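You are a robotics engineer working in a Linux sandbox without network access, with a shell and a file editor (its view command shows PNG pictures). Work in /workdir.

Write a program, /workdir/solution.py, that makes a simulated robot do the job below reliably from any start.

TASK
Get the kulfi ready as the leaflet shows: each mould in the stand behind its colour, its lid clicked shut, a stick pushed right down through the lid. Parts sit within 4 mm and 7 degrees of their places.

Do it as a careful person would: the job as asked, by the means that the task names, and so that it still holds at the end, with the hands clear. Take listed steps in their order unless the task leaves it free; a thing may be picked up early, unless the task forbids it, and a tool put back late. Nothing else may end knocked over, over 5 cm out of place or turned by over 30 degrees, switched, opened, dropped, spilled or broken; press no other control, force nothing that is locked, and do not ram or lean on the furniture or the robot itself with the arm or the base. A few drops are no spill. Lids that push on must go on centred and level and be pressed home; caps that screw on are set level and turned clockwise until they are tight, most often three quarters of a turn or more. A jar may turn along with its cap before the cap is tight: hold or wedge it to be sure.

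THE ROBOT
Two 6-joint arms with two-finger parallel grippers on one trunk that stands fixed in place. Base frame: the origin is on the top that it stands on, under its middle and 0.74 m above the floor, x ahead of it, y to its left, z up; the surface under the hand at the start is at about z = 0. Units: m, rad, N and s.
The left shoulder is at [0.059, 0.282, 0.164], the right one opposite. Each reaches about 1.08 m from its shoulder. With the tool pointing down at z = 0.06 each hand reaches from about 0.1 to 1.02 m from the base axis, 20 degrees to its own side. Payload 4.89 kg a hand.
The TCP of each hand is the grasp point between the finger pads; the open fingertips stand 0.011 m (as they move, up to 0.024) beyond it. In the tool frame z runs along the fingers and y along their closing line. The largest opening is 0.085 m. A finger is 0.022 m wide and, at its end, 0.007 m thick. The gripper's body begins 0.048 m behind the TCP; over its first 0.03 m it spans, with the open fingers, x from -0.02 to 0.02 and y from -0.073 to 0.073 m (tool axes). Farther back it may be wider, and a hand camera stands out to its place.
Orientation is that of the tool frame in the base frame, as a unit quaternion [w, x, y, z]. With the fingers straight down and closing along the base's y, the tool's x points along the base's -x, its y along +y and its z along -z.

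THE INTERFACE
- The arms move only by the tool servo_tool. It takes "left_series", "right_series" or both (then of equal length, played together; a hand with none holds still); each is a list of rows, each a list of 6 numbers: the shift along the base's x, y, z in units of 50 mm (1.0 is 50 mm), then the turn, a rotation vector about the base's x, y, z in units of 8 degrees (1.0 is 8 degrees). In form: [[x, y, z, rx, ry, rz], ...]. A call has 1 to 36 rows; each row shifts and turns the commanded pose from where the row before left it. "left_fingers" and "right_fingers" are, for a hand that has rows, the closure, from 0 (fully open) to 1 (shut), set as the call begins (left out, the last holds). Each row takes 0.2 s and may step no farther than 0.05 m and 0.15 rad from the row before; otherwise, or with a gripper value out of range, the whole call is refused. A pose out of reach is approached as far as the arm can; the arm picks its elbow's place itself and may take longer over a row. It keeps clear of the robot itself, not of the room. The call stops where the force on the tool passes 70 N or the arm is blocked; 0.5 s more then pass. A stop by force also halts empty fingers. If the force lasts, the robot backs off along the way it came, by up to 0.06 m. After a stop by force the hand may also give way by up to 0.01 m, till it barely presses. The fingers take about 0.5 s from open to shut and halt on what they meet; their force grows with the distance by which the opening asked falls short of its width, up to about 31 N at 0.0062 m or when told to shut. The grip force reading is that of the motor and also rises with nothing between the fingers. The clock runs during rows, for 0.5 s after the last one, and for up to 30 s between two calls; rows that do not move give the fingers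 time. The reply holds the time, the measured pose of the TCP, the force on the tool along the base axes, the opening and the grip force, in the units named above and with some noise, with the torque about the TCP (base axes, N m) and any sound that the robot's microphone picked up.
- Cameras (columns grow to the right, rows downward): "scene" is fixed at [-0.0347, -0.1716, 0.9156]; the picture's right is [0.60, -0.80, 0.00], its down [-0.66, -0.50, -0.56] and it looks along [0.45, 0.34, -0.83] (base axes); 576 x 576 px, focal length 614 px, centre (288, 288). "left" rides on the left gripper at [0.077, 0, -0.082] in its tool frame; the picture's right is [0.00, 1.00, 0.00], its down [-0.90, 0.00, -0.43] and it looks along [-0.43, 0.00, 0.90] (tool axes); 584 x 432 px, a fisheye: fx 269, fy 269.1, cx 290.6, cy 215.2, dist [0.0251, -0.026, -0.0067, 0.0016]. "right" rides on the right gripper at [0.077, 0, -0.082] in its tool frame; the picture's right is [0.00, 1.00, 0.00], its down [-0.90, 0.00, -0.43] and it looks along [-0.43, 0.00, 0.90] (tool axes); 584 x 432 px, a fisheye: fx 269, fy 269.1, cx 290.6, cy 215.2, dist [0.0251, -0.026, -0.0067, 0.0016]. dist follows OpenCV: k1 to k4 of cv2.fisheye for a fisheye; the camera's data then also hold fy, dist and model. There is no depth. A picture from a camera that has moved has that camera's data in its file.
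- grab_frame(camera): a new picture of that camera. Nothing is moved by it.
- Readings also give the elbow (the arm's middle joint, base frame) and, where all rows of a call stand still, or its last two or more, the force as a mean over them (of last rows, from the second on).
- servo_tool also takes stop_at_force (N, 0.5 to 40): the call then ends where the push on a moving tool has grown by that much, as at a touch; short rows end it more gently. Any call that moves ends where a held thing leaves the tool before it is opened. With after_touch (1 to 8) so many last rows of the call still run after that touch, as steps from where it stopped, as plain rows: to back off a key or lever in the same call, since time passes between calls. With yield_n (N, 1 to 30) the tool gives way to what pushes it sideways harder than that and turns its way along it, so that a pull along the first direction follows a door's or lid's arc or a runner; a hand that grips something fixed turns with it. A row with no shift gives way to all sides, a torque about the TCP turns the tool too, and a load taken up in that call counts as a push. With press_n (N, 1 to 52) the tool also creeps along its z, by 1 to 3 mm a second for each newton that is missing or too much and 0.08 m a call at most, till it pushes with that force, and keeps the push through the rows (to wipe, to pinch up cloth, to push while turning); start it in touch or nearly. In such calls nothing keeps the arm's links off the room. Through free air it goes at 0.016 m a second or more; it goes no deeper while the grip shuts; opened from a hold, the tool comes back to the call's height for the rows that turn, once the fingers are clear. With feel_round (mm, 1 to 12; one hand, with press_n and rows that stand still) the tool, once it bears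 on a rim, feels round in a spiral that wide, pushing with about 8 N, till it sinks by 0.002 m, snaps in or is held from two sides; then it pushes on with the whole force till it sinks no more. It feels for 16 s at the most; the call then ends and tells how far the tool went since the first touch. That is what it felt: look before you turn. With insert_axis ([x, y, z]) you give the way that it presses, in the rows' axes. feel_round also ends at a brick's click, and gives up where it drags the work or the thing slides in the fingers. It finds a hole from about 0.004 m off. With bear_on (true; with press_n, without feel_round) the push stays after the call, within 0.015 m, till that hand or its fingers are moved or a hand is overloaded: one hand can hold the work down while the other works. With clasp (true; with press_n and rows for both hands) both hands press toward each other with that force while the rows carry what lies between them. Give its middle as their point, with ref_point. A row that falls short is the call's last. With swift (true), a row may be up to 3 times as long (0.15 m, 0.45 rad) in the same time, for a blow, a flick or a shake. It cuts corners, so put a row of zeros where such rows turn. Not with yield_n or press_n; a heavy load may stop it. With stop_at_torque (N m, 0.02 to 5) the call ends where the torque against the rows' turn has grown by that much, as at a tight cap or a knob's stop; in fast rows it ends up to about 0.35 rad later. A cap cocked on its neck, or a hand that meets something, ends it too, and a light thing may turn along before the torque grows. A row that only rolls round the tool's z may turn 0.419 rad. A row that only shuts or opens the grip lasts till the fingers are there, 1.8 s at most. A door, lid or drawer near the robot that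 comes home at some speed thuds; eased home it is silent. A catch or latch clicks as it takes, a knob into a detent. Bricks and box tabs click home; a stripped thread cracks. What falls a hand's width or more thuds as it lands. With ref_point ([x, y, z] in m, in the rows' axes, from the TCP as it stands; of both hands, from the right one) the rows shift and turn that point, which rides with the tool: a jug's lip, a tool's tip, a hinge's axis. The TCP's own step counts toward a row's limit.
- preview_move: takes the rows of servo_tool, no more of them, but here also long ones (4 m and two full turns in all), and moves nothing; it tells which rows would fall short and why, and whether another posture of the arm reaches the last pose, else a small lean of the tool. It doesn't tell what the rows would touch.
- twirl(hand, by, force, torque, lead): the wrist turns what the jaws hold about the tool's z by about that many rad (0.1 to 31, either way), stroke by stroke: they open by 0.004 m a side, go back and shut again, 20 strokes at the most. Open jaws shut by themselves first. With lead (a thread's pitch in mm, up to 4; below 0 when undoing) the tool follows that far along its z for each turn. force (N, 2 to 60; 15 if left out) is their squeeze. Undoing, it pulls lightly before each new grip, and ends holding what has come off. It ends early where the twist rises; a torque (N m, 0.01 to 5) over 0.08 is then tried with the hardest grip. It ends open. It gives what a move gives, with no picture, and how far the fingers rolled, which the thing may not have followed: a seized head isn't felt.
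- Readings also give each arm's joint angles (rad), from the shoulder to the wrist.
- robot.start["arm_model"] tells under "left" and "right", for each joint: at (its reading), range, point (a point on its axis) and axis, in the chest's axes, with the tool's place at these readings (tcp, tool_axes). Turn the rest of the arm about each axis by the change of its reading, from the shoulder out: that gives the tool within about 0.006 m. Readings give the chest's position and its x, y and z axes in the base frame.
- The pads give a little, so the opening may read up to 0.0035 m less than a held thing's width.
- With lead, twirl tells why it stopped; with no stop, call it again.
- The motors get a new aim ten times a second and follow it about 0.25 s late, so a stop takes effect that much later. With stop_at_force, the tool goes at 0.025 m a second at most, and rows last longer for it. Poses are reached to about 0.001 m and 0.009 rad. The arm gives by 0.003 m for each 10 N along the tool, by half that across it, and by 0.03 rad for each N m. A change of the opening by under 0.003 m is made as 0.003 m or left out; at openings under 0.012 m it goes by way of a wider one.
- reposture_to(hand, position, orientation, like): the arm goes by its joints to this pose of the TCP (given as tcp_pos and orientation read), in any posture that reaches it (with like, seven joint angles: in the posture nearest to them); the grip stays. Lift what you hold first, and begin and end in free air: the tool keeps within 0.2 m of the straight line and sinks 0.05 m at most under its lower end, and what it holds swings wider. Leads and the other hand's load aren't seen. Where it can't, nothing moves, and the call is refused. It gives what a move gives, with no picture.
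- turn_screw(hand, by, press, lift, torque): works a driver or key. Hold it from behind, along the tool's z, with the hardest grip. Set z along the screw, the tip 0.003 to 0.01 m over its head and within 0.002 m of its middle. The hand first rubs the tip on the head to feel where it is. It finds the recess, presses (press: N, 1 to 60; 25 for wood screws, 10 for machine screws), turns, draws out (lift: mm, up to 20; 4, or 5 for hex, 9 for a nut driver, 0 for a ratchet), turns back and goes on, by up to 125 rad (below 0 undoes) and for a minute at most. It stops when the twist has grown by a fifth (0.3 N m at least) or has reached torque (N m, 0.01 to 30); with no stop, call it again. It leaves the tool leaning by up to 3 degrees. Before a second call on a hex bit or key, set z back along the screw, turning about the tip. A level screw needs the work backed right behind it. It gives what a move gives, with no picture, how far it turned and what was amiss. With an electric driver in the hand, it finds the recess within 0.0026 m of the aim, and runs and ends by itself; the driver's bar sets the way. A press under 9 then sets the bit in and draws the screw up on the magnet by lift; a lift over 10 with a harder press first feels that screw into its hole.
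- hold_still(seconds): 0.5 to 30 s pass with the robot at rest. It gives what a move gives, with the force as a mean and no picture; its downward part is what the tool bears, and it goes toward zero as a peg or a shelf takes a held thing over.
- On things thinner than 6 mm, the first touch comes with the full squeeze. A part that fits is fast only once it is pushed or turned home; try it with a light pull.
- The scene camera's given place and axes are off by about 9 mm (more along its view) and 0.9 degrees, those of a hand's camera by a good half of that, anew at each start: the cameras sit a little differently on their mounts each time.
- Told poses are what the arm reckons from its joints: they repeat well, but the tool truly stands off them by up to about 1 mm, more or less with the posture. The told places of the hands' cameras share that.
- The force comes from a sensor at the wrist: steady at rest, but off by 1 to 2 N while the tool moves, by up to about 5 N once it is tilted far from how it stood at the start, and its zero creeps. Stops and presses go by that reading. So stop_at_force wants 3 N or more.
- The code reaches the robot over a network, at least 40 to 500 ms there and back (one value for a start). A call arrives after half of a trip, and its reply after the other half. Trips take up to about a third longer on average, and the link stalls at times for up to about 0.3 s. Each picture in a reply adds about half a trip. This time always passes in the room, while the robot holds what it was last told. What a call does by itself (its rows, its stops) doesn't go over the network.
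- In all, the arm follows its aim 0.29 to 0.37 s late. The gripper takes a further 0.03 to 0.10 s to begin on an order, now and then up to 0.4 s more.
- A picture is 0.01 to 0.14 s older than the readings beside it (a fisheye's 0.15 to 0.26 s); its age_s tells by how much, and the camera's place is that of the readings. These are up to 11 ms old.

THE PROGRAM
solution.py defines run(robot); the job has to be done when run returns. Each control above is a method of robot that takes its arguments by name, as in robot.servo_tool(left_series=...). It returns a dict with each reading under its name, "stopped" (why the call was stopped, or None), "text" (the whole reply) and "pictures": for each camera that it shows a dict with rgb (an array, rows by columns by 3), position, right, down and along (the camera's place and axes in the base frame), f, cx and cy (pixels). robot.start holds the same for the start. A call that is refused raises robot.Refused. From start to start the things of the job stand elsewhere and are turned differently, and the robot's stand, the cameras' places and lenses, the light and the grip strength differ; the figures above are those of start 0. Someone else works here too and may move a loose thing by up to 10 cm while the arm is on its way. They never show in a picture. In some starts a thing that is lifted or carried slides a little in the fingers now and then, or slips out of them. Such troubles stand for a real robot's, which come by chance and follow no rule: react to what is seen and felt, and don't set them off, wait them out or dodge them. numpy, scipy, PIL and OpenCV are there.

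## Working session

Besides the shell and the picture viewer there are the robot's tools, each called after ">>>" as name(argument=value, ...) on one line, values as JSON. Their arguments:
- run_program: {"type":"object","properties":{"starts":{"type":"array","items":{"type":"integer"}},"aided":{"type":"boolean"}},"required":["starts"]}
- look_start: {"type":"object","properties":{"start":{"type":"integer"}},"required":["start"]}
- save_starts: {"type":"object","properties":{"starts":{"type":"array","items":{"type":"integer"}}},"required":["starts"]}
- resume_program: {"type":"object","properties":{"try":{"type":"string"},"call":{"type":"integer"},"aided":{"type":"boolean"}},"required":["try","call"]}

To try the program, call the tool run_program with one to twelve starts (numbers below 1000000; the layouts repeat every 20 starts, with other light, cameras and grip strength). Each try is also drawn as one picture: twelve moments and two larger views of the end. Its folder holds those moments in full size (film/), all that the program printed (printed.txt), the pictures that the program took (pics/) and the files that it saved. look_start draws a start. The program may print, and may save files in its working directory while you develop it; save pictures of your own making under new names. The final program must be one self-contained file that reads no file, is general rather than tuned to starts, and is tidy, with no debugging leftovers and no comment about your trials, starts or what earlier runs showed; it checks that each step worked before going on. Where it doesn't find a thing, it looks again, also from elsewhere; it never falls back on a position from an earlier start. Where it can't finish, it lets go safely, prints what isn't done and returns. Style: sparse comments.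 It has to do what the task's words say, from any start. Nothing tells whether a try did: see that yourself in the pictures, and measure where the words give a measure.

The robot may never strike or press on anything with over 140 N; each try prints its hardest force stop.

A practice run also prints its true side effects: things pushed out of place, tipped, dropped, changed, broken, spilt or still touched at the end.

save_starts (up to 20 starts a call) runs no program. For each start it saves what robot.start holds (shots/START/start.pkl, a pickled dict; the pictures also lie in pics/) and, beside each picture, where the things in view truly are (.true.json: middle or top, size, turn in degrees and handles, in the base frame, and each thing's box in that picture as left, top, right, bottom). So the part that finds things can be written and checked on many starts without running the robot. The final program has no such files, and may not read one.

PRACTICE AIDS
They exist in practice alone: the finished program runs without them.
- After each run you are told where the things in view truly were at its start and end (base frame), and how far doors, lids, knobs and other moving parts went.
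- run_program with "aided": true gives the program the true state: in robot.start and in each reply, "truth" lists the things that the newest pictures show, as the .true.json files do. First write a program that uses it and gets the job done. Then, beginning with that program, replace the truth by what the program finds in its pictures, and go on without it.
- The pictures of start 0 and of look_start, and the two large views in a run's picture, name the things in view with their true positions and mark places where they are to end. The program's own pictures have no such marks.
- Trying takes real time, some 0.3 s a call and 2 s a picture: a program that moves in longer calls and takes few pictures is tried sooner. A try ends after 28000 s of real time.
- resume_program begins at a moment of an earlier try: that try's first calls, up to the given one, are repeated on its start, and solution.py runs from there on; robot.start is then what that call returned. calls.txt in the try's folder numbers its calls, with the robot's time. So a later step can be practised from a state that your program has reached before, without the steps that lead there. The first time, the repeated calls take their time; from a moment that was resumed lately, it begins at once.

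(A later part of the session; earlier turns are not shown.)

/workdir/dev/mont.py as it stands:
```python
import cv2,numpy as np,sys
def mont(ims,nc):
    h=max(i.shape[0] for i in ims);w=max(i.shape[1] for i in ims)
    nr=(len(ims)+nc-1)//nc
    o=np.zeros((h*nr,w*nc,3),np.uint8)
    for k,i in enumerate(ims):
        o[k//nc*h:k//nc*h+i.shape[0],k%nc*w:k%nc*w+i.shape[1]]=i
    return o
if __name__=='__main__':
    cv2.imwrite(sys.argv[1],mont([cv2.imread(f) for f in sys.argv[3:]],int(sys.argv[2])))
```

```bash
cd /workdir && ls -la . src dev runs | head -100 && cat src/10_model.py
```

```text
.:
total 36
drwxr-xr-x  8 agent agent 4096 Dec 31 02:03 .
drwxr-xr-x 22 root  root  4096 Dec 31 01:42 ..
drwxr-xr-x  2 agent agent 4096 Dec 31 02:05 dev
drwxr-xr-x  2 agent agent 4096 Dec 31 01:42 pics
drwxr-xr-x 15 agent agent 4096 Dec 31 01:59 runs
drwxr-xr-x 22 agent agent 4096 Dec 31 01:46 shots
-rw-r--r--  1 agent agent 2702 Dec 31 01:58 solution.py
drwxr-xr-x  2 agent agent 4096 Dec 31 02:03 src
drwxr-xr-x  3 agent agent 4096 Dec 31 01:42 start0

dev:
total 9304
drwxr-xr-x 2 agent agent    4096 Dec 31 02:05 .
drwxr-xr-x 8 agent agent    4096 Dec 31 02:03 ..
-rw-r--r-- 1 agent agent 2691058 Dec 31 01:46 a.png
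-rw-r--r-- 1 agent agent    1603 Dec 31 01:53 base.py
-rw-r--r-- 1 agent agent    1343 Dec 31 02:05 cal005.pkl
-rw-r--r-- 1 agent agent    1635 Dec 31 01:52 cam.py
-rw-r--r-- 1 agent agent     826 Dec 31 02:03 lib.py
-rw-r--r-- 1 agent agent 2259069 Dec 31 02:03 m1.png
-rw-r--r-- 1 agent agent 4517540 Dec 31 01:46 m2.png
-rw-r--r-- 1 agent agent     401 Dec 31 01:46 mont.py
-rw-r--r-- 1 agent agent     426 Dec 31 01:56 show.py
-rw-r--r-- 1 agent agent    1096 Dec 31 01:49 t1.py
-rw-r--r-- 1 agent agent    2300 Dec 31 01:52 t2.py
-rw-r--r-- 1 agent agent     717 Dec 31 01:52 t3.py
-rw-r--r-- 1 agent agent    1288 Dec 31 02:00 t4.py
-rw-r--r-- 1 agent agent     867 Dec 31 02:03 t5.py
-rw-r--r-- 1 agent agent    1596 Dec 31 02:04 t6.py

runs:
total 60
drwxr-xr-x 15 agent agent 4096 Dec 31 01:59 .
drwxr-xr-x  8 agent agent 4096 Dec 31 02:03 ..
drwxr-xr-x  4 agent agent 4096 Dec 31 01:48 002_start0
drwxr-xr-x  4 agent agent 4096 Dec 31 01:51 003_start0
drwxr-xr-x  4 agent agent 4096 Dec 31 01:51 003_start13
drwxr-xr-x  4 agent agent 4096 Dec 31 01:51 003_start3
drwxr-xr-x  4 agent agent 4096 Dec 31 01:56 004_start0
drwxr-xr-x  4 agent agent 4096 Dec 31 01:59 005_start1
drwxr-xr-x  4 agent agent 4096 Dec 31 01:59 005_start14
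drwxr-xr-x  4 agent agent 4096 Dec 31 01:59 005_start15
drwxr-xr-x  4 agent agent 4096 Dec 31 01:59 005_start18
drwxr-xr-x  4 agent agent 4096 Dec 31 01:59 005_start4
drwxr-xr-x  4 agent agent 4096 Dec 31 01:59 005_start6
drwxr-xr-x  4 agent agent 4096 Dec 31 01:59 005_start7
drwxr-xr-x  4 agent agent 4096 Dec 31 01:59 005_start8

src:
total 36
drwxr-xr-x 2 agent agent  4096 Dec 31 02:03 .
drwxr-xr-x 8 agent agent  4096 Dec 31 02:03 ..
-rw-r--r-- 1 agent agent  5745 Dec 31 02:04 10_model.py
-rw-r--r-- 1 agent agent 18401 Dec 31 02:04 20_vision.py
"""Kulfi job: moulds into the stand, lids clicked shut, sticks pushed down. The left arm works by its hand camera."""
from collections import namedtuple
from itertools import permutations, product

import cv2
import numpy as np
from scipy import ndimage
from scipy.optimize import least_squares
from scipy.spatial.transform import Rotation

Shape = namedtuple("Shape", "top_radius foot_radius length lip")
MOULD = Shape(0.021, 0.0135, 0.074, 0.0013)
LID = Shape(0.024, 0.024, 0.013, 0.0003)
STICK = Shape(0.0025, 0.0025, 0.110, 0.0)
COLOURS = ("green", "orange", "pink")
SHAPES = {"green": MOULD, "orange": MOULD, "pink": MOULD, "lid": LID, "stick": STICK}

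BOARD_Z, PLATE_Z, HOLDER_Z = 0.009, 0.044, 0.034
SEATED_RIM_Z, SHUT_LID_Z, SUNK_STICK_Z = 0.082, 0.085, 0.138
LID_HOLE_DEPTH = 0.0015
PLATE_HALF = np.array([0.118, 0.080])
COLUMNS, ROWS, HOLE_RADIUS = (-0.075, 0.0, 0.075), (0.045, -0.027), 0.019
LABEL_ROW, LABEL_HALF = -0.065, np.array([0.034, 0.009])

UP = np.array([0.0, 0.0, 1.0])
DOWN = np.diag([-1.0, 1.0, -1.0])
OPEN = 0.085
WORK_AREA = np.array([[0.04, -0.42], [0.62, 0.72]])


def unit(v):
    return v / (np.linalg.norm(v, axis=-1, keepdims=True) + 1e-12)


def turn(rotvec):
    return Rotation.from_rotvec(rotvec).as_matrix()


def swing(a, b):
    """The rotation vector of the shortest turn from direction a to direction b."""
    normal = np.cross(a, b)
    return unit(normal) * np.arctan2(np.linalg.norm(normal), a @ b)


def heading(angle):
    return np.stack([np.cos(angle), np.sin(angle), np.zeros_like(angle)], -1)


def at_height(point, z):
    return np.array([point[0], point[1], z])


def apart(a, b):
    return float(np.hypot(a[0] - b[0], a[1] - b[1]))


def ramp(value, low, high):
    return np.clip((value - low) / (high - low), 0, 1)


def grid(low, high, step, z):
    x, y = np.meshgrid(np.arange(low[0], high[0], step), np.arange(low[1], high[1], step), indexing="ij")
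    return np.stack([x, y, np.full_like(x, z)], -1)


class Part:
    """A mould, lid or stick: the middle of its top and its axis from foot to top."""

    def __init__(self, kind, top, axis=UP, score=0.0):
        self.kind, self.shape, self.score = kind, SHAPES[kind], score
        self.top, self.axis = np.array(top, float), unit(np.array(axis, float))

    @property
    def foot(self):
        return self.top - self.axis * self.shape.length

    @property
    def middle(self):
        return self.top - self.axis * self.shape.length / 2

    @property
    def tilt(self):
        return float(np.degrees(np.arccos(np.clip(self.axis[2], -1, 1))))

    def carried(self, position, rotation):
        return Part(self.kind, position + rotation @ self.top, rotation @ self.axis, self.score)

    def relative(self, position, rotation):
        return Part(self.kind, (self.top - position) @ rotation, self.axis @ rotation, self.score)

    def distance(self, points):
        offset = points - self.foot
        along = offset @ self.axis
        across = np.sqrt(np.maximum((offset ** 2).sum(-1) - along ** 2, 0))
        top, foot, length, _ = self.shape
        side = across - np.interp(along, [0, length], [foot, top])
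        end = np.abs(along - length / 2) - length / 2
        return np.hypot(np.maximum(side, 0), np.maximum(end, 0)) + np.minimum(np.maximum(side, end), 0)

    def surface(self, count=12):
        side = unit(np.cross(self.axis, [0.6, 0.7, 0.39]))
        angle = np.linspace(0, 2 * np.pi, count, endpoint=False)[:, None]
        ring = np.cos(angle) * side + np.sin(angle) * np.cross(self.axis, side)
        top, foot, length, _ = self.shape
        levels = np.linspace(0, 1, int(length / 0.02) + 2)
        return np.concatenate([self.foot + self.axis * length * s + ring * (foot + (top - foot) * s) for s in levels])


class Box:
    def __init__(self, x, y, yaw, half, height):
        self.pose, self.half, self.height = np.array([x, y, yaw]), np.array(half), height

    @property
    def middle(self):
        return at_height(self.pose, self.height)

    def distance(self, points):
        local = (points - at_height(self.pose, 0.0)) @ turn(UP * self.pose[2])
        excess = np.abs(local) - [*self.half, self.height]
        return np.linalg.norm(np.maximum(excess, 0), axis=-1) + np.minimum(excess.max(-1), 0)


class Stand(Box):
    """The stand, with the colours of its labels along its own x."""

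    def __init__(self, pose, colours, score=0.0):
        super().__init__(*pose, PLATE_HALF, PLATE_Z)
        self.colours, self.score = tuple(colours), score

    def place(self, slot, z):
        colour, row = slot
        local = np.array([[COLUMNS[self.colours.index(colour)], ROWS[row]]])
        return at_height(on_plate(self.pose[None], local)[0, 0], z)


def on_plate(poses, local):
    c, s = np.cos(poses[:, 2:]), np.sin(poses[:, 2:])
    x = poses[:, :1] + c * local[:, 0] - s * local[:, 1]
    y = poses[:, 1:2] + s * local[:, 0] + c * local[:, 1]
    return np.stack([x, y, np.full_like(x, PLATE_Z)], -1)


def fingertip(gap):
    """How far the fingertips stand beyond the TCP; the fingers swing on 57 mm links."""
    return np.sqrt(0.0572 ** 2 - (gap / 2 - 0.0055) ** 2) - 0.0329


def finger_blocks(gap):
    """Corner pairs of blocks in the tool frame that cover one finger and half of the palm."""
    inner, tip = gap / 2, fingertip(gap)
    return np.array([
        [[-0.011, inner, tip - 0.038], [0.011, inner + 0.0075, tip]],
        [[-0.009, inner, tip - 0.040], [0.009, inner + 0.014, tip - 0.012]],
        [[-0.018, inner - 0.002, tip - 0.056], [0.018, inner + 0.028, tip - 0.036]],
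        [[-0.020, inner / 2, -0.060], [0.020, max(inner + 0.031, 0.048), tip - 0.054]],
        [[-0.020, 0.0, -0.095], [0.020, max(inner + 0.031, 0.066), -0.050]],
    ])
```

```bash
cd /workdir && cat src/20_vision.py
```

```text
# ---------------------------------------------------------------- pictures

class View:
    """A picture of the hand camera, white-balanced, with the camera's pose corrected by the mount's error."""

    def __init__(self, picture, mount, gain, tcp, rotation, gap):
        self.picture, self.tcp, self.rotation, self.gap = picture, tcp, rotation, gap
        self.told = Rotation.from_matrix(np.array([picture[k] for k in ("right", "down", "along")]).T).as_matrix()
        self.focal = np.array([picture["f"], picture["fy"]])
        self.centre = np.array([picture["cx"], picture["cy"]])
        self.aim(mount)
        self.develop(gain)

    def aim(self, mount):
        self.eye = self.picture["position"] + self.told @ mount[:3]
        self.axes = self.told @ turn(mount[3:])

    def develop(self, gain):
        raw = self.picture["rgb"].astype(np.float32) * np.float32(gain / 255)
        self.rgb = cv2.GaussianBlur(raw, (0, 0), 0.7)
        self.tints = {}
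        self.free = np.zeros(raw.shape[:2], np.float32)
        cv2.circle(self.free, tuple(int(c) for c in self.centre), int(1.04 * self.focal[0]), 1.0, -1)
        for (low, high), side in product(finger_blocks(self.gap), (1, -1)):
            corners = np.array(list(product(*zip(low - 0.001, high + 0.001)))) * [1, side, 1]
            self.cover(self.tcp + corners @ self.rotation.T)
        self.cover(self.tcp + np.array(list(product((-0.03, 0.04), (-0.04, 0.04), (-0.1, -0.075)))) @ self.rotation.T)

    def cover(self, points):
        cv2.fillConvexPoly(self.free, cv2.convexHull(self.project(points).round().astype(np.int32)), 0.0)

    def without(self, parts):
        """This view with the pixels of the given parts left out."""
        view = object.__new__(View)
        view.__dict__.update(self.__dict__, free=self.free.copy())
        for part in parts:
            view.cover(part.surface(24))
        view.free = cv2.erode(view.free, np.ones((3, 3)))
        return view

    def project(self, points):
        local = (points - self.eye) @ self.axes
        radius = np.hypot(local[..., 0], local[..., 1]) + 1e-9
        angle = np.minimum(np.arctan2(radius, local[..., 2]), 1.4)
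        bent = angle * np.polyval([*self.picture["dist"][::-1], 1.0], angle * angle)
        return local[..., :2] * (bent / radius)[..., None] * self.focal + self.centre

    @staticmethod
    def pixels(image, uv):
        flat = np.ascontiguousarray(uv, np.float32).reshape(-1, 2)
        padded = np.pad(flat, ((0, -len(flat) % 1024), (0, 0))).reshape(-1, 1024, 2)
        values = cv2.remap(image, padded, None, cv2.INTER_LINEAR)
        return values.reshape(-1, *image.shape[2:])[:len(flat)].reshape(uv.shape[:-1] + image.shape[2:])

    def sample(self, image, points):
        return self.pixels(image, self.project(points))

    def tint(self, kind):
        """How much each pixel looks like that kind of part, from 0 to 1."""
        if kind not in self.tints:
            hue, saturation, value = cv2.split(cv2.cvtColor(cv2.GaussianBlur(self.rgb, (0, 0), 0.7), cv2.COLOR_RGB2HSV))
            if kind == "lid":
                tint = ramp(saturation, 0.3, 0.08) * ramp(value, 0.12, 0.3)
            else:
                middle, full, none, pale, rich = TINTS[kind]
                tint = ramp(np.abs((hue - middle + 180) % 360 - 180), none, full)
                tint *= ramp(saturation, pale, rich) * ramp(value, 0.02, 0.06)
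            self.tints[kind] = tint.astype(np.float32)
        return self.tints[kind]

    def step(self, uv, normals, reach):
        """The strength of the colour step across an outline, from 0 to 1."""
        a, b = self.pixels(self.rgb, uv + reach * normals), self.pixels(self.rgb, uv - reach * normals)
        change = np.linalg.norm(a - b, axis=-1) / (0.15 + np.linalg.norm(a + b, axis=-1) / 2)
        return change / (change + 0.12 * np.sqrt(reach))


# hue's middle, its full and its outer half-width, the saturations at which it starts and fully counts
TINTS = {"green": (100, 28, 48, 0.08, 0.2), "orange": (30, 9, 17, 0.38, 0.7), "pink": (332, 15, 24, 0.1, 0.22),
         "stick": (35, 8, 16, 0.2, 0.4)}


def maximise(score, start, spread, rounds=10, count=160):
    """Cross-entropy search for the best parameters near the start; score rates a batch of them."""
    random = np.random.default_rng(0)
    mean, covariance = np.array(start, float), np.diag(np.square(spread))
    for _ in range(rounds):
        trials = mean + random.standard_normal((count, len(mean))) @ np.linalg.cholesky(covariance).T
        trials[0] = mean
        best = trials[np.argsort(-score(trials))[:count // 8]]
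        weights = np.linspace(2, 0.1, len(best))
        weights /= weights.sum()
        covariance = 0.2 * covariance + 0.8 * (best - mean).T * weights @ (best - mean)
        mean = weights @ best
    return mean


def weighted(values, weights):
    return (values * weights).sum(-1) / (weights.sum(-1) + 1e-9)


def outline(view, shape, tops, axes, count=32):
    """Pixels, outward normals and weights of the silhouette and of the inner edges, for a batch of poses."""
    top_radius, foot_radius, length, lip = shape
    sight = view.eye - tops
    above = (sight * axes).sum(-1, keepdims=True)
    across = sight - above * axes
    near = unit(across + 1e-7)
    side = np.cross(axes, near)
    cone = (top_radius + (top_radius - foot_radius) / length * above) / np.linalg.norm(across + 1e-7, axis=-1)[:, None]
    limit = np.arccos(np.clip(cone, -1, 1))
    angle = (np.arange(count) + 0.5) * 2 * np.pi / count - np.pi
    ring = np.cos(angle)[:, None] * near[:, None] + np.sin(angle)[:, None] * side[:, None]
    wall = np.abs(angle) < limit
    feet = tops - length * axes
    pieces = []
    for centres, radius, inset, faces in ((tops, top_radius, lip, above > 0), (feet, foot_radius, 0, above < -length)):
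        uv = view.project(centres[:, None] + (radius - inset * (wall & faces))[..., None] * ring)
        pieces.append((uv, (np.roll(uv, -1, 1) - np.roll(uv, 1, 1)) / 2, wall ^ faces, wall & faces))
    share = np.linspace(0.1, 0.9, 3 + int(count * length / 0.4))[:, None]
    for sign in (1, -1):
        out = np.cos(limit) * near + sign * np.sin(limit) * side
        uv = view.project((tops + top_radius * out)[:, None] * share + (feet + foot_radius * out)[:, None] * (1 - share))
        shown = np.broadcast_to(np.abs(cone) < 1, uv.shape[:2])
        pieces.append((uv, np.gradient(uv, axis=1), shown, np.zeros_like(shown)))
    uv, tangents, outer, inner = (np.concatenate(p, 1) for p in zip(*pieces))
    lengths = np.linalg.norm(tangents, axis=-1) + 1e-9
    normals = tangents[..., ::-1] * [1, -1] / lengths[..., None]
    normals *= np.sign(((uv - view.project((tops + feet) / 2)[:, None]) * normals).sum(-1, keepdims=True))
    return uv, normals, lengths * outer, lengths * inner


def rate(view, kind, tops, axes, reach, colour=0.5, count=32):
    """How well each pose fits the picture, by its colour's border and by its edges; and how much of it shows."""
    uv, normals, outer, inner = outline(view, SHAPES[kind], tops, np.broadcast_to(axes, tops.shape), count)
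    free = view.pixels(view.free, uv)
    score = 0.0
    if colour > 0:
        tint = view.tint(kind)
        border = view.pixels(tint, uv - (reach + 0.5) * normals) - view.pixels(tint, uv + (reach + 0.5) * normals)
        score = colour * weighted(border, outer * free)
    if colour < 1:
        score = score + (1 - colour) * weighted(view.step(uv, normals, reach), (outer + inner) * free)
    shown = weighted(free, outer)
    return score * ramp(shown, 0.15, 0.4), shown


def fit(views, part, moves, tilts=(), colour=0.3):
    """Refits a part; moves and tilts are the shifts and the turns about its top that it may have made."""
    moves, tilts = np.reshape(moves, (-1, 3)), np.reshape(tilts, (-1, 3))

    def poses(x):
        return part.top + x[:, :len(moves)] @ moves, Rotation.from_rotvec(x[:, len(moves):] @ tilts).apply(part.axis)

    def score(x, reach, share):
        return np.mean([rate(v, part.kind, *poses(x), reach, share, 40)[0] for v in views], 0)

    size = len(moves) + len(tilts)
    x = maximise(lambda x: score(x, 2.5, colour) - 0.002 * (x ** 2).sum(1), np.zeros(size), np.ones(size), 2 + size)
    x = maximise(lambda x: score(x, 1.0, colour / 2), x, np.full(size, 0.2), 3 + size)[None]
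    tops, axes = poses(x)
    return Part(part.kind, tops[0], axes[0], float(score(x, 2.0, colour)[0]))


def level(size):
    return np.eye(3)[:2] * size


def strongest(parts, spacing, most):
    kept = []
    for part in sorted(parts, key=lambda p: -p.score):
        if len(kept) < most and all(apart(part.middle, other.middle) > spacing for other in kept):
            kept.append(part)
    return kept


# ---------------------------------------------------------------- the stand

def find_stand(view, colours=None):
    """The stand by its three labels in a row and by the grey plate behind them."""
    step = 0.003
    points = grid(*WORK_AREA, step, PLATE_Z)
    uv = view.project(points)
    free = view.pixels(view.free, uv)
    maps = {kind: cv2.blur(view.pixels(view.tint(kind), uv) * free, (3, 3)) for kind in (*COLOURS, "lid")}
    plate = [(x, y) for x in (-0.112, -0.0375, 0.0375, 0.112) for y in (-0.045, -0.02, 0.009, 0.04, 0.07)]
    plate += [(x, -0.05) for x in COLUMNS]

    def mean_at(image, local, yaw):
        shifts = on_plate(np.array([[0, 0, yaw]]), np.array(local))[0, :, :2] / step
        return np.mean([np.roll(image, (-round(i), -round(j)), (0, 1)) for i, j in shifts], 0)

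    best = Stand(np.zeros(3), COLOURS, -1.0)
    for yaw in np.radians(np.arange(0, 360, 4)):
        grey = mean_at(maps["lid"], plate, yaw)
        labels = {}
        for order in [colours] if colours else permutations(COLOURS):
            for kind, x in zip(order, COLUMNS):
                if (kind, x) not in labels:
                    strip = [(x + d, LABEL_ROW) for d in (-0.027, -0.009, 0.009, 0.027)]
                    labels[kind, x] = mean_at(maps[kind], strip, yaw)
            total = np.cbrt(np.prod([labels[key] + 0.02 for key in zip(order, COLUMNS)], 0)) * grey
            i, j = np.unravel_index(total.argmax(), total.shape)
            if total[i, j] > best.score:
                best = Stand([*points[i, j, :2], yaw], order, float(total[i, j]))
    return best


def stand_edges(empty):
    """Points and outward normals, on the plate, of the labels' borders and of the empty holes."""
    points, normals = [], []
    for x in COLUMNS:
        for sign in (1, -1):
            for share in np.linspace(-0.92, 0.92, 12):
                points.append([x + share * LABEL_HALF[0], LABEL_ROW + sign * LABEL_HALF[1]])
                normals.append([0, sign])
            for share in np.linspace(-0.8, 0.8, 6):
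                points.append([x + sign * LABEL_HALF[0], LABEL_ROW + share * LABEL_HALF[1]])
                normals.append([sign, 0])
    for centre in empty:
        for normal in heading(np.linspace(0, 2 * np.pi, 24, endpoint=False))[:, :2]:
            points.append(centre + HOLE_RADIUS * normal)
            normals.append(normal)
    return np.array(points), np.array(normals)


def fit_stand(view, stand, filled=(), spread=0.004):
    """Refits the stand; its score tells how clearly its labels and empty holes show where they should."""
    empty = [(x, y) for (kind, x), (row, y) in product(zip(stand.colours, COLUMNS), enumerate(ROWS))
             if (kind, row) not in filled]
    points, normals = stand_edges(empty)
    labels = len(COLUMNS) * 36

    def score(poses, reach):
        uv = view.project(on_plate(poses, points))
        along = view.project(on_plate(poses, points + 0.001 * normals[:, ::-1] * [-1, 1])) - uv
        across = unit(along)[..., ::-1] * [1, -1]
        free = view.pixels(view.free, uv)
        return weighted(view.step(uv, across, reach), free) * ramp(free.mean(1), 0.1, 0.25)

    scale = np.array([spread, spread, spread * 8])
    pose = maximise(lambda p: score(p, 3.0), stand.pose, scale, 5)
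    pose = maximise(lambda p: score(p, 1.0), pose, scale / 5, 6)
    inside = view.project(on_plate(pose[None], (points - 0.002 * normals)[:labels]))[0].reshape(3, -1, 2)
    free = view.pixels(view.free, inside)
    painted = np.array([view.pixels(view.tint(kind), uv) for kind, uv in zip(stand.colours, inside)])
    paint = weighted(painted.ravel(), free.ravel()) if free.sum() > 12 else 0.6
    return Stand(pose, stand.colours, float(score(pose[None], 1.5)[0] * ramp(paint, 0.2, 0.6)))


# ---------------------------------------------------------------- lids, moulds and sticks

def ring_mean(image, inner, outer):
    radius = np.hypot(*np.mgrid[-int(outer):int(outer) + 1, -int(outer):int(outer) + 1])
    kernel = ((radius >= inner) & (radius <= outer)).astype(np.float32)
    return cv2.filter2D(image, -1, kernel / kernel.sum())


def peaks(score, size, least):
    i, j = np.nonzero((score == ndimage.maximum_filter(score, size)) & (score > least))
    order = np.argsort(-score[i, j])
    return i[order], j[order]


def find_lids(view, z):
    """Lids with their tops at about that height: even white discs with a dark middle."""
    points = grid(*WORK_AREA, 0.001, z)
    uv = view.project(points)
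    white = view.pixels(view.rgb, uv).min(-1)
    disc = ring_mean(white, 7, 19)
    rough = np.sqrt(np.maximum(ring_mean(white * white, 7, 19) - disc * disc, 0))
    score = (disc - ring_mean(white, 0, 2) - rough) / (disc + 0.1)
    score *= ring_mean(view.pixels(view.tint("lid") * view.free, uv), 7, 19) > 0.6
    lids = [fit([view], Part("lid", p), level(0.001), colour=0.0) for p in points[peaks(score, 25, 0.12)][:14]]
    return strongest([lid for lid in lids if lid.score > 0.45], 0.035, 12)


def lid_hole(view, top):
    """The middle of the dark hole of a level lid, at the height of its top; None where it doesn't show."""
    centre = top - UP * LID_HOLE_DEPTH
    for _ in range(4):
        points = grid(centre - 0.009, centre + 0.009, 0.00025, centre[2])
        uv = view.project(points)
        grey = view.pixels(view.rgb, uv).mean(-1)
        radius = np.linalg.norm(points - centre, axis=-1)
        white, dark = np.percentile(grey[radius > 0.0065], 30), grey[radius < 0.005].min()
        if dark > 0.7 * white or view.pixels(view.free, uv).min() < 0.5:
            return None
        weights = np.maximum(0.55 * white + 0.45 * dark - grey, 0) * (radius < 0.006)
        centre = np.tensordot(weights, points, 2) / weights.sum()
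    return centre + UP * LID_HOLE_DEPTH if apart(centre, top) < 0.005 else None


def calibrate(views, lids):
    """The error of the camera's mount and the lids' places, from their holes seen out of several poses."""
    tops, sightings = np.array([lid.top for lid in lids]), []
    for view in views:
        for lid in find_lids(view, tops[0, 2]):
            gaps = np.linalg.norm(tops - lid.top, axis=1)
            hole = lid_hole(view, lid.top)
            if gaps.min() < 0.03 and hole is not None:
                sightings.append((view, gaps.argmin(), view.project(hole - UP * LID_HOLE_DEPTH)))

    def residuals(x):
        for view in views:
            view.aim(x[:6])
        holes = np.c_[x[6:].reshape(-1, 2), tops[:, 2] - LID_HOLE_DEPTH]
        misses = [view.project(holes[k]) - uv for view, k, uv in sightings]
        return np.concatenate([*misses, x[:3] * 10, x[3:6] * 5, x[6:] - tops[:, :2].ravel()])

    x = np.r_[np.zeros(6), tops[:, :2].ravel()]
    for loss, scale in (("soft_l1", 1.0), ("cauchy", 0.4)):
        x = least_squares(residuals, x, loss=loss, f_scale=scale, x_scale=0.001).x
    good = np.linalg.norm(residuals(x)[:2 * len(sightings)].reshape(-1, 2), axis=1) < 0.8
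    support = [sum(ok for ok, s in zip(good, sightings) if s[0] is view) for view in views]
    return x[:6], support


def find_standing_moulds(view, z=BOARD_Z + MOULD.length):
    points = grid(*WORK_AREA, 0.003, z)
    uv = view.project(points)
    moulds = []
    for kind in COLOURS:
        tops = points[ring_mean(view.pixels(view.tint(kind) * view.free, uv), 0, 6) > 0.45]
        if len(tops):
            scores = rate(view, kind, tops, UP, 2.0, 0.7, 16)[0]
            rough = strongest([Part(kind, t, score=s) for t, s in zip(tops, scores) if s > 0.3], 0.03, 5)
            moulds += [fit([view], part, level(0.002), colour=0.5) for part in rough]
    return strongest([m for m in moulds if m.score > 0.45], 0.03, 9)


def streak(view, points, axes):
    """How much a thin bamboo-coloured line along the axes shows at the points; and whether they show."""
    side = unit(np.cross(points - view.eye, axes)) * 0.005
    uv = view.project(points)
    shift = view.project(points + side) - uv
    middle, left, right = (view.pixels(view.rgb, uv + s * shift) for s in (0, 1, -1))
    ridge = np.sqrt(np.maximum(((middle - left) * (middle - right)).sum(-1), 0))
    ridge /= 0.1 + np.linalg.norm(middle, axis=-1)
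    return ridge / (ridge + 0.12) * view.pixels(view.tint("stick"), uv), view.pixels(view.free, uv)


def rate_sticks(views, tops, axes, shown_length):
    """How well sticks with these tops fit the views, over that much of their length."""
    drops = np.linspace(0.004, shown_length, 12)[:, None]
    axes = np.broadcast_to(axes, tops.shape)[..., None, :]
    scores = []
    for view in views:
        line, free = streak(view, tops[..., None, :] - drops * axes, axes)
        beyond = streak(view, tops[..., None, :] + np.array([[0.006], [0.012]]) * axes, axes)[0].mean(-1)
        scores.append((weighted(line, free) - 0.2 * beyond) * ramp(free.mean(-1), 0.2, 0.5))
    return (np.mean(scores, 0) + np.min(scores, 0)) / 2


def fit_stick(views, stick, moves, shown_length=0.075):
    moves = np.reshape(moves, (-1, 3))
    x = maximise(lambda x: rate_sticks(views, stick.top + x @ moves, stick.axis, shown_length),
                 np.zeros(len(moves)), np.ones(len(moves)), 6)
    top = stick.top + x @ moves
    return Part("stick", top, stick.axis, float(rate_sticks(views, top[None], stick.axis, shown_length)[0]))


def find_standing_sticks(views, near):
    points = grid(near - 0.2, near + 0.2, 0.002, BOARD_Z + STICK.length)
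    score = rate_sticks(views, points, UP, 0.075)
    sticks = [fit_stick(views, Part("stick", p), level(0.001)) for p in points[peaks(score, 11, 0.2)][:10]]
    return strongest([s for s in sticks if s.score > 0.3], 0.02, 10)
```

```bash
cd /workdir && cat dev/lib.py dev/t6.py dev/base.py solution.py
```

```text
import glob,sys,pickle,time
sys.path.insert(0,'/workdir/dev')
from mont import mont
for f in sorted(glob.glob('/workdir/src/[1-8]*.py')): exec(compile(open(f).read(),f,'exec'))
np.set_printoptions(precision=2,suppress=True,linewidth=200)
def mkview(d,mount=np.zeros(6),gain=np.ones(3),gap=None):
    return View(d['pictures']['left'],mount,gain,d['tcp'],d['R'],gap if gap is not None else d.get('w',0.085))
def bgr(v,s=1): return cv2.resize((np.clip(v.rgb,0,1)*255).astype(np.uint8)[:,:,::-1],None,fx=s,fy=s,interpolation=cv2.INTER_CUBIC)
def dots(im,uv,s=1,c=(0,255,255),r=1):
    for p in uv.reshape(-1,2): cv2.circle(im,tuple(int(round(((x+0.5)*s-0.5)*8)) for x in p),r*8,c,-1,cv2.LINE_AA,3)
def draw(im,v,part,s=1,c=(0,255,255)):
    uv,n,o,i=outline(v,part.shape,part.top[None],part.axis[None]); dots(im,uv[(o+i)>0],s,c)
from lib import *
out={}
for f in sorted(glob.glob('runs/005*/log.pkl')):
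    log=pickle.load(open(f,'rb')); t0=time.time()
    T=log[0]['truth']
    tr=lambda n:np.array([t['centre'] for t in T if n in t['name']])
    V=[mkview(d) for d in log]
    lids=find_lids(V[0],0.022); n0=[round(l.score,2) for l in lids]
    lids=find_lids(V[1],0.022); n1=[round(l.score,2) for l in lids]
    w=np.mean([V[1].sample(V[1].rgb,l.top+0.013*heading(np.arange(12)*0.52)).mean(0) for l in lids],0); gain=w.mean()/w
    mount,sup=calibrate(V[1:7],lids)
    print(f[9:16],n0,n1,'mount',mount[:3]*1e3,np.degrees(mount[3:]),sup,'%.1fs'%(time.time()-t0))
    V=[mkview(d,mount,gain) for d in log]; out[f]=(mount,gain)
    t0=time.time(); st=find_stand(V[0]); t1=time.time()-t0; s0=fit_stand(V[0],st); s1=fit_stand(V[7],s0)
    ts=[t for t in T if t['name']=='kulfi stand'][0]
    print('   stand',st.colours==COLOURS,'%.2f %.1fs'%(st.score,t1),[((s.pose[:2]-ts['centre'][:2])*1e3,round((np.degrees(s.pose[2])-ts['yaw']+180)%360-180,1),round(s.score,2)) for s in (s0,s1)])
    def rep(P,G): return ' '.join('%s%.2f(%.1f,%.1f)'%(p.kind[0],p.score,*((p.top-G[np.linalg.norm(G[:,:2]-p.top[:2],axis=1).argmin()])[:2]*1e3)) for p in P)
    G=np.array([t['centre'] for t in T if t['name'].endswith('mould')])
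    for k in (0,8): t0=time.time(); print('   moulds',k,rep(find_standing_moulds(V[k]),G),'%.1fs'%(time.time()-t0))
    c=np.mean([l.top for l in lids],0); t0=time.time()
    print('   sticks',rep(find_standing_sticks(V[5:7],c),tr('stick')),'%.1fs'%(time.time()-t0))
pickle.dump(out,open('dev/cal005.pkl','wb'))
import numpy as np, cv2, pickle, os, time
from scipy.spatial.transform import Rotation as Rot
DOWN = np.diag([-1., 1., -1.])
def rot(q): return Rot.from_quat([q[1], q[2], q[3], q[0]]).as_matrix()
def ori(yaw=0., pitch=0., roll=0.):
    return Rot.from_euler('xyz', [roll, pitch, yaw], degrees=True).as_matrix() @ DOWN
LOG=open('log.txt','w',buffering=1)
def log(*a): print(*a,file=LOG)
class Arm:
    def __init__(s, robot, side):
        s.r, s.side = robot, side
        s.take(robot.start)
    def take(s, d):
        s.d = d
        s.p = np.array(d[s.side+'_tcp_pos']); s.R = rot(d[s.side+'_orientation'])
        return d
    def rows(s, p, R=None, step=0.045, turn=0.14):
        R = s.R if R is None else R
        dp = np.array(p)-s.p; dr = Rot.from_matrix(R@s.R.T).as_rotvec()
        n = max(1, int(np.ceil(max(np.linalg.norm(dp)/step, np.linalg.norm(dr)/turn))))
        return [list(map(float,np.r_[dp/n/0.05, np.degrees(dr)/n/8]))]*n
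    def go(s, p, R=None, fingers=None, step=0.045, hold=0, **kw):
        rows = s.rows(p, R, step)+[[0.]*6]*hold
        if fingers is not None: kw[s.side+'_fingers'] = fingers
        t=time.time()
        d = s.take(s.r.servo_tool(**{s.side+'_series': rows}, **kw))
        log(s.side, 'go', np.round(p,4), '->', s.p, d['stopped'], 'F', d[s.side+'_contact_force'], 'w', d[s.side+'_grip_width'], d[s.side+'_grip_force'], 'T', d[s.side+'_wrist_torque'], 'clk', d['clock'], {k:v for k,v in d.items() if not k.startswith(('left_','right_','chest','left joints','right joints')) and k not in ('stopped','text','clock','truth','pictures')})
        return d
import numpy as np, cv2, pickle, os, time
from scipy.spatial.transform import Rotation as Rot
DOWN = np.diag([-1., 1., -1.])
def rot(q): return Rot.from_quat([q[1], q[2], q[3], q[0]]).as_matrix()
def ori(yaw=0., pitch=0., roll=0.):
    return Rot.from_euler('xyz', [roll, pitch, yaw], degrees=True).as_matrix() @ DOWN
LOG=open('log.txt','w',buffering=1)
def log(*a): print(*a,file=LOG)
class Arm:
    def __init__(s, robot, side):
        s.r, s.side = robot, side
        s.take(robot.start)
    def take(s, d):
        s.d = d
        s.p = np.array(d[s.side+'_tcp_pos']); s.R = rot(d[s.side+'_orientation'])
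        return d
    def rows(s, p, R=None, step=0.045, turn=0.14):
        R = s.R if R is None else R
        dp = np.array(p)-s.p; dr = Rot.from_matrix(R@s.R.T).as_rotvec()
        n = max(1, int(np.ceil(max(np.linalg.norm(dp)/step, np.linalg.norm(dr)/turn))))
        return [list(map(float,np.r_[dp/n/0.05, np.degrees(dr)/n/8]))]*n
    def go(s, p, R=None, fingers=None, step=0.045, hold=0, **kw):
        rows = s.rows(p, R, step)+[[0.]*6]*hold
        if fingers is not None: kw[s.side+'_fingers'] = fingers
        t=time.time()
        d = s.take(s.r.servo_tool(**{s.side+'_series': rows}, **kw))
        log(s.side, 'go', np.round(p,4), '->', s.p, d['stopped'], 'F', d[s.side+'_contact_force'], 'w', d[s.side+'_grip_width'], d[s.side+'_grip_force'], 'T', d[s.side+'_wrist_torque'], 'clk', d['clock'], {k:v for k,v in d.items() if not k.startswith(('left_','right_','chest','left joints','right joints')) and k not in ('stopped','text','clock','truth','pictures')})
        return d
def run(robot):
    T=robot.start['truth']
    L=Arm(robot,'left'); R=Arm(robot,'right')
    shots=[]
    def shot(tag):
        d=robot.grab_frame(camera='left'); d['tcp']=L.p; d['R']=L.R; d['tag']=tag; d['w']=L.d['left_grip_width']; shots.append(d); return d
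    R.go([R.p[0],R.p[1],0.42]); R.go([0.40,-0.27,0.62])
    L.go([L.p[0],L.p[1],0.38])
    L.go([0.29,0.13,0.36],DOWN,hold=2); d=shot('over')
    T=d['truth']+T
    lids=np.array([t['centre'] for t in T if t['name']=='mould lid'][:3]); c=lids.mean(0)+[0.04,0,0]; c[2]=0
    st=np.array([t['centre'] for t in T if t['name']=='kulfi stand'][0]); st[2]=0
    m=np.array([t['centre'] for t in T if t['name'].endswith('mould')][:6]).mean(0); m[2]=0
    for dx,dy,z,yaw in [(0.02,0,0.27,0),(0,-0.02,0.16,-90),(0,0.02,0.16,80),(0.0,0,0.09,0),(0.1,0.05,0.19,25),(0.1,-0.05,0.19,-25)]:
        L.go(c+[dx,dy,z],ori(yaw),hold=2); shot('cal')
    L.go(st+[0.04,0,0.19],DOWN,hold=2); shot('stand')
    L.go(m+[0.06,0,0.24],DOWN,hold=2); shot('moulds')
    L.go(m+[0.06,0,0.14],DOWN,hold=2); shot('moulds')
    pickle.dump(shots,open('log.pkl','wb'))
```

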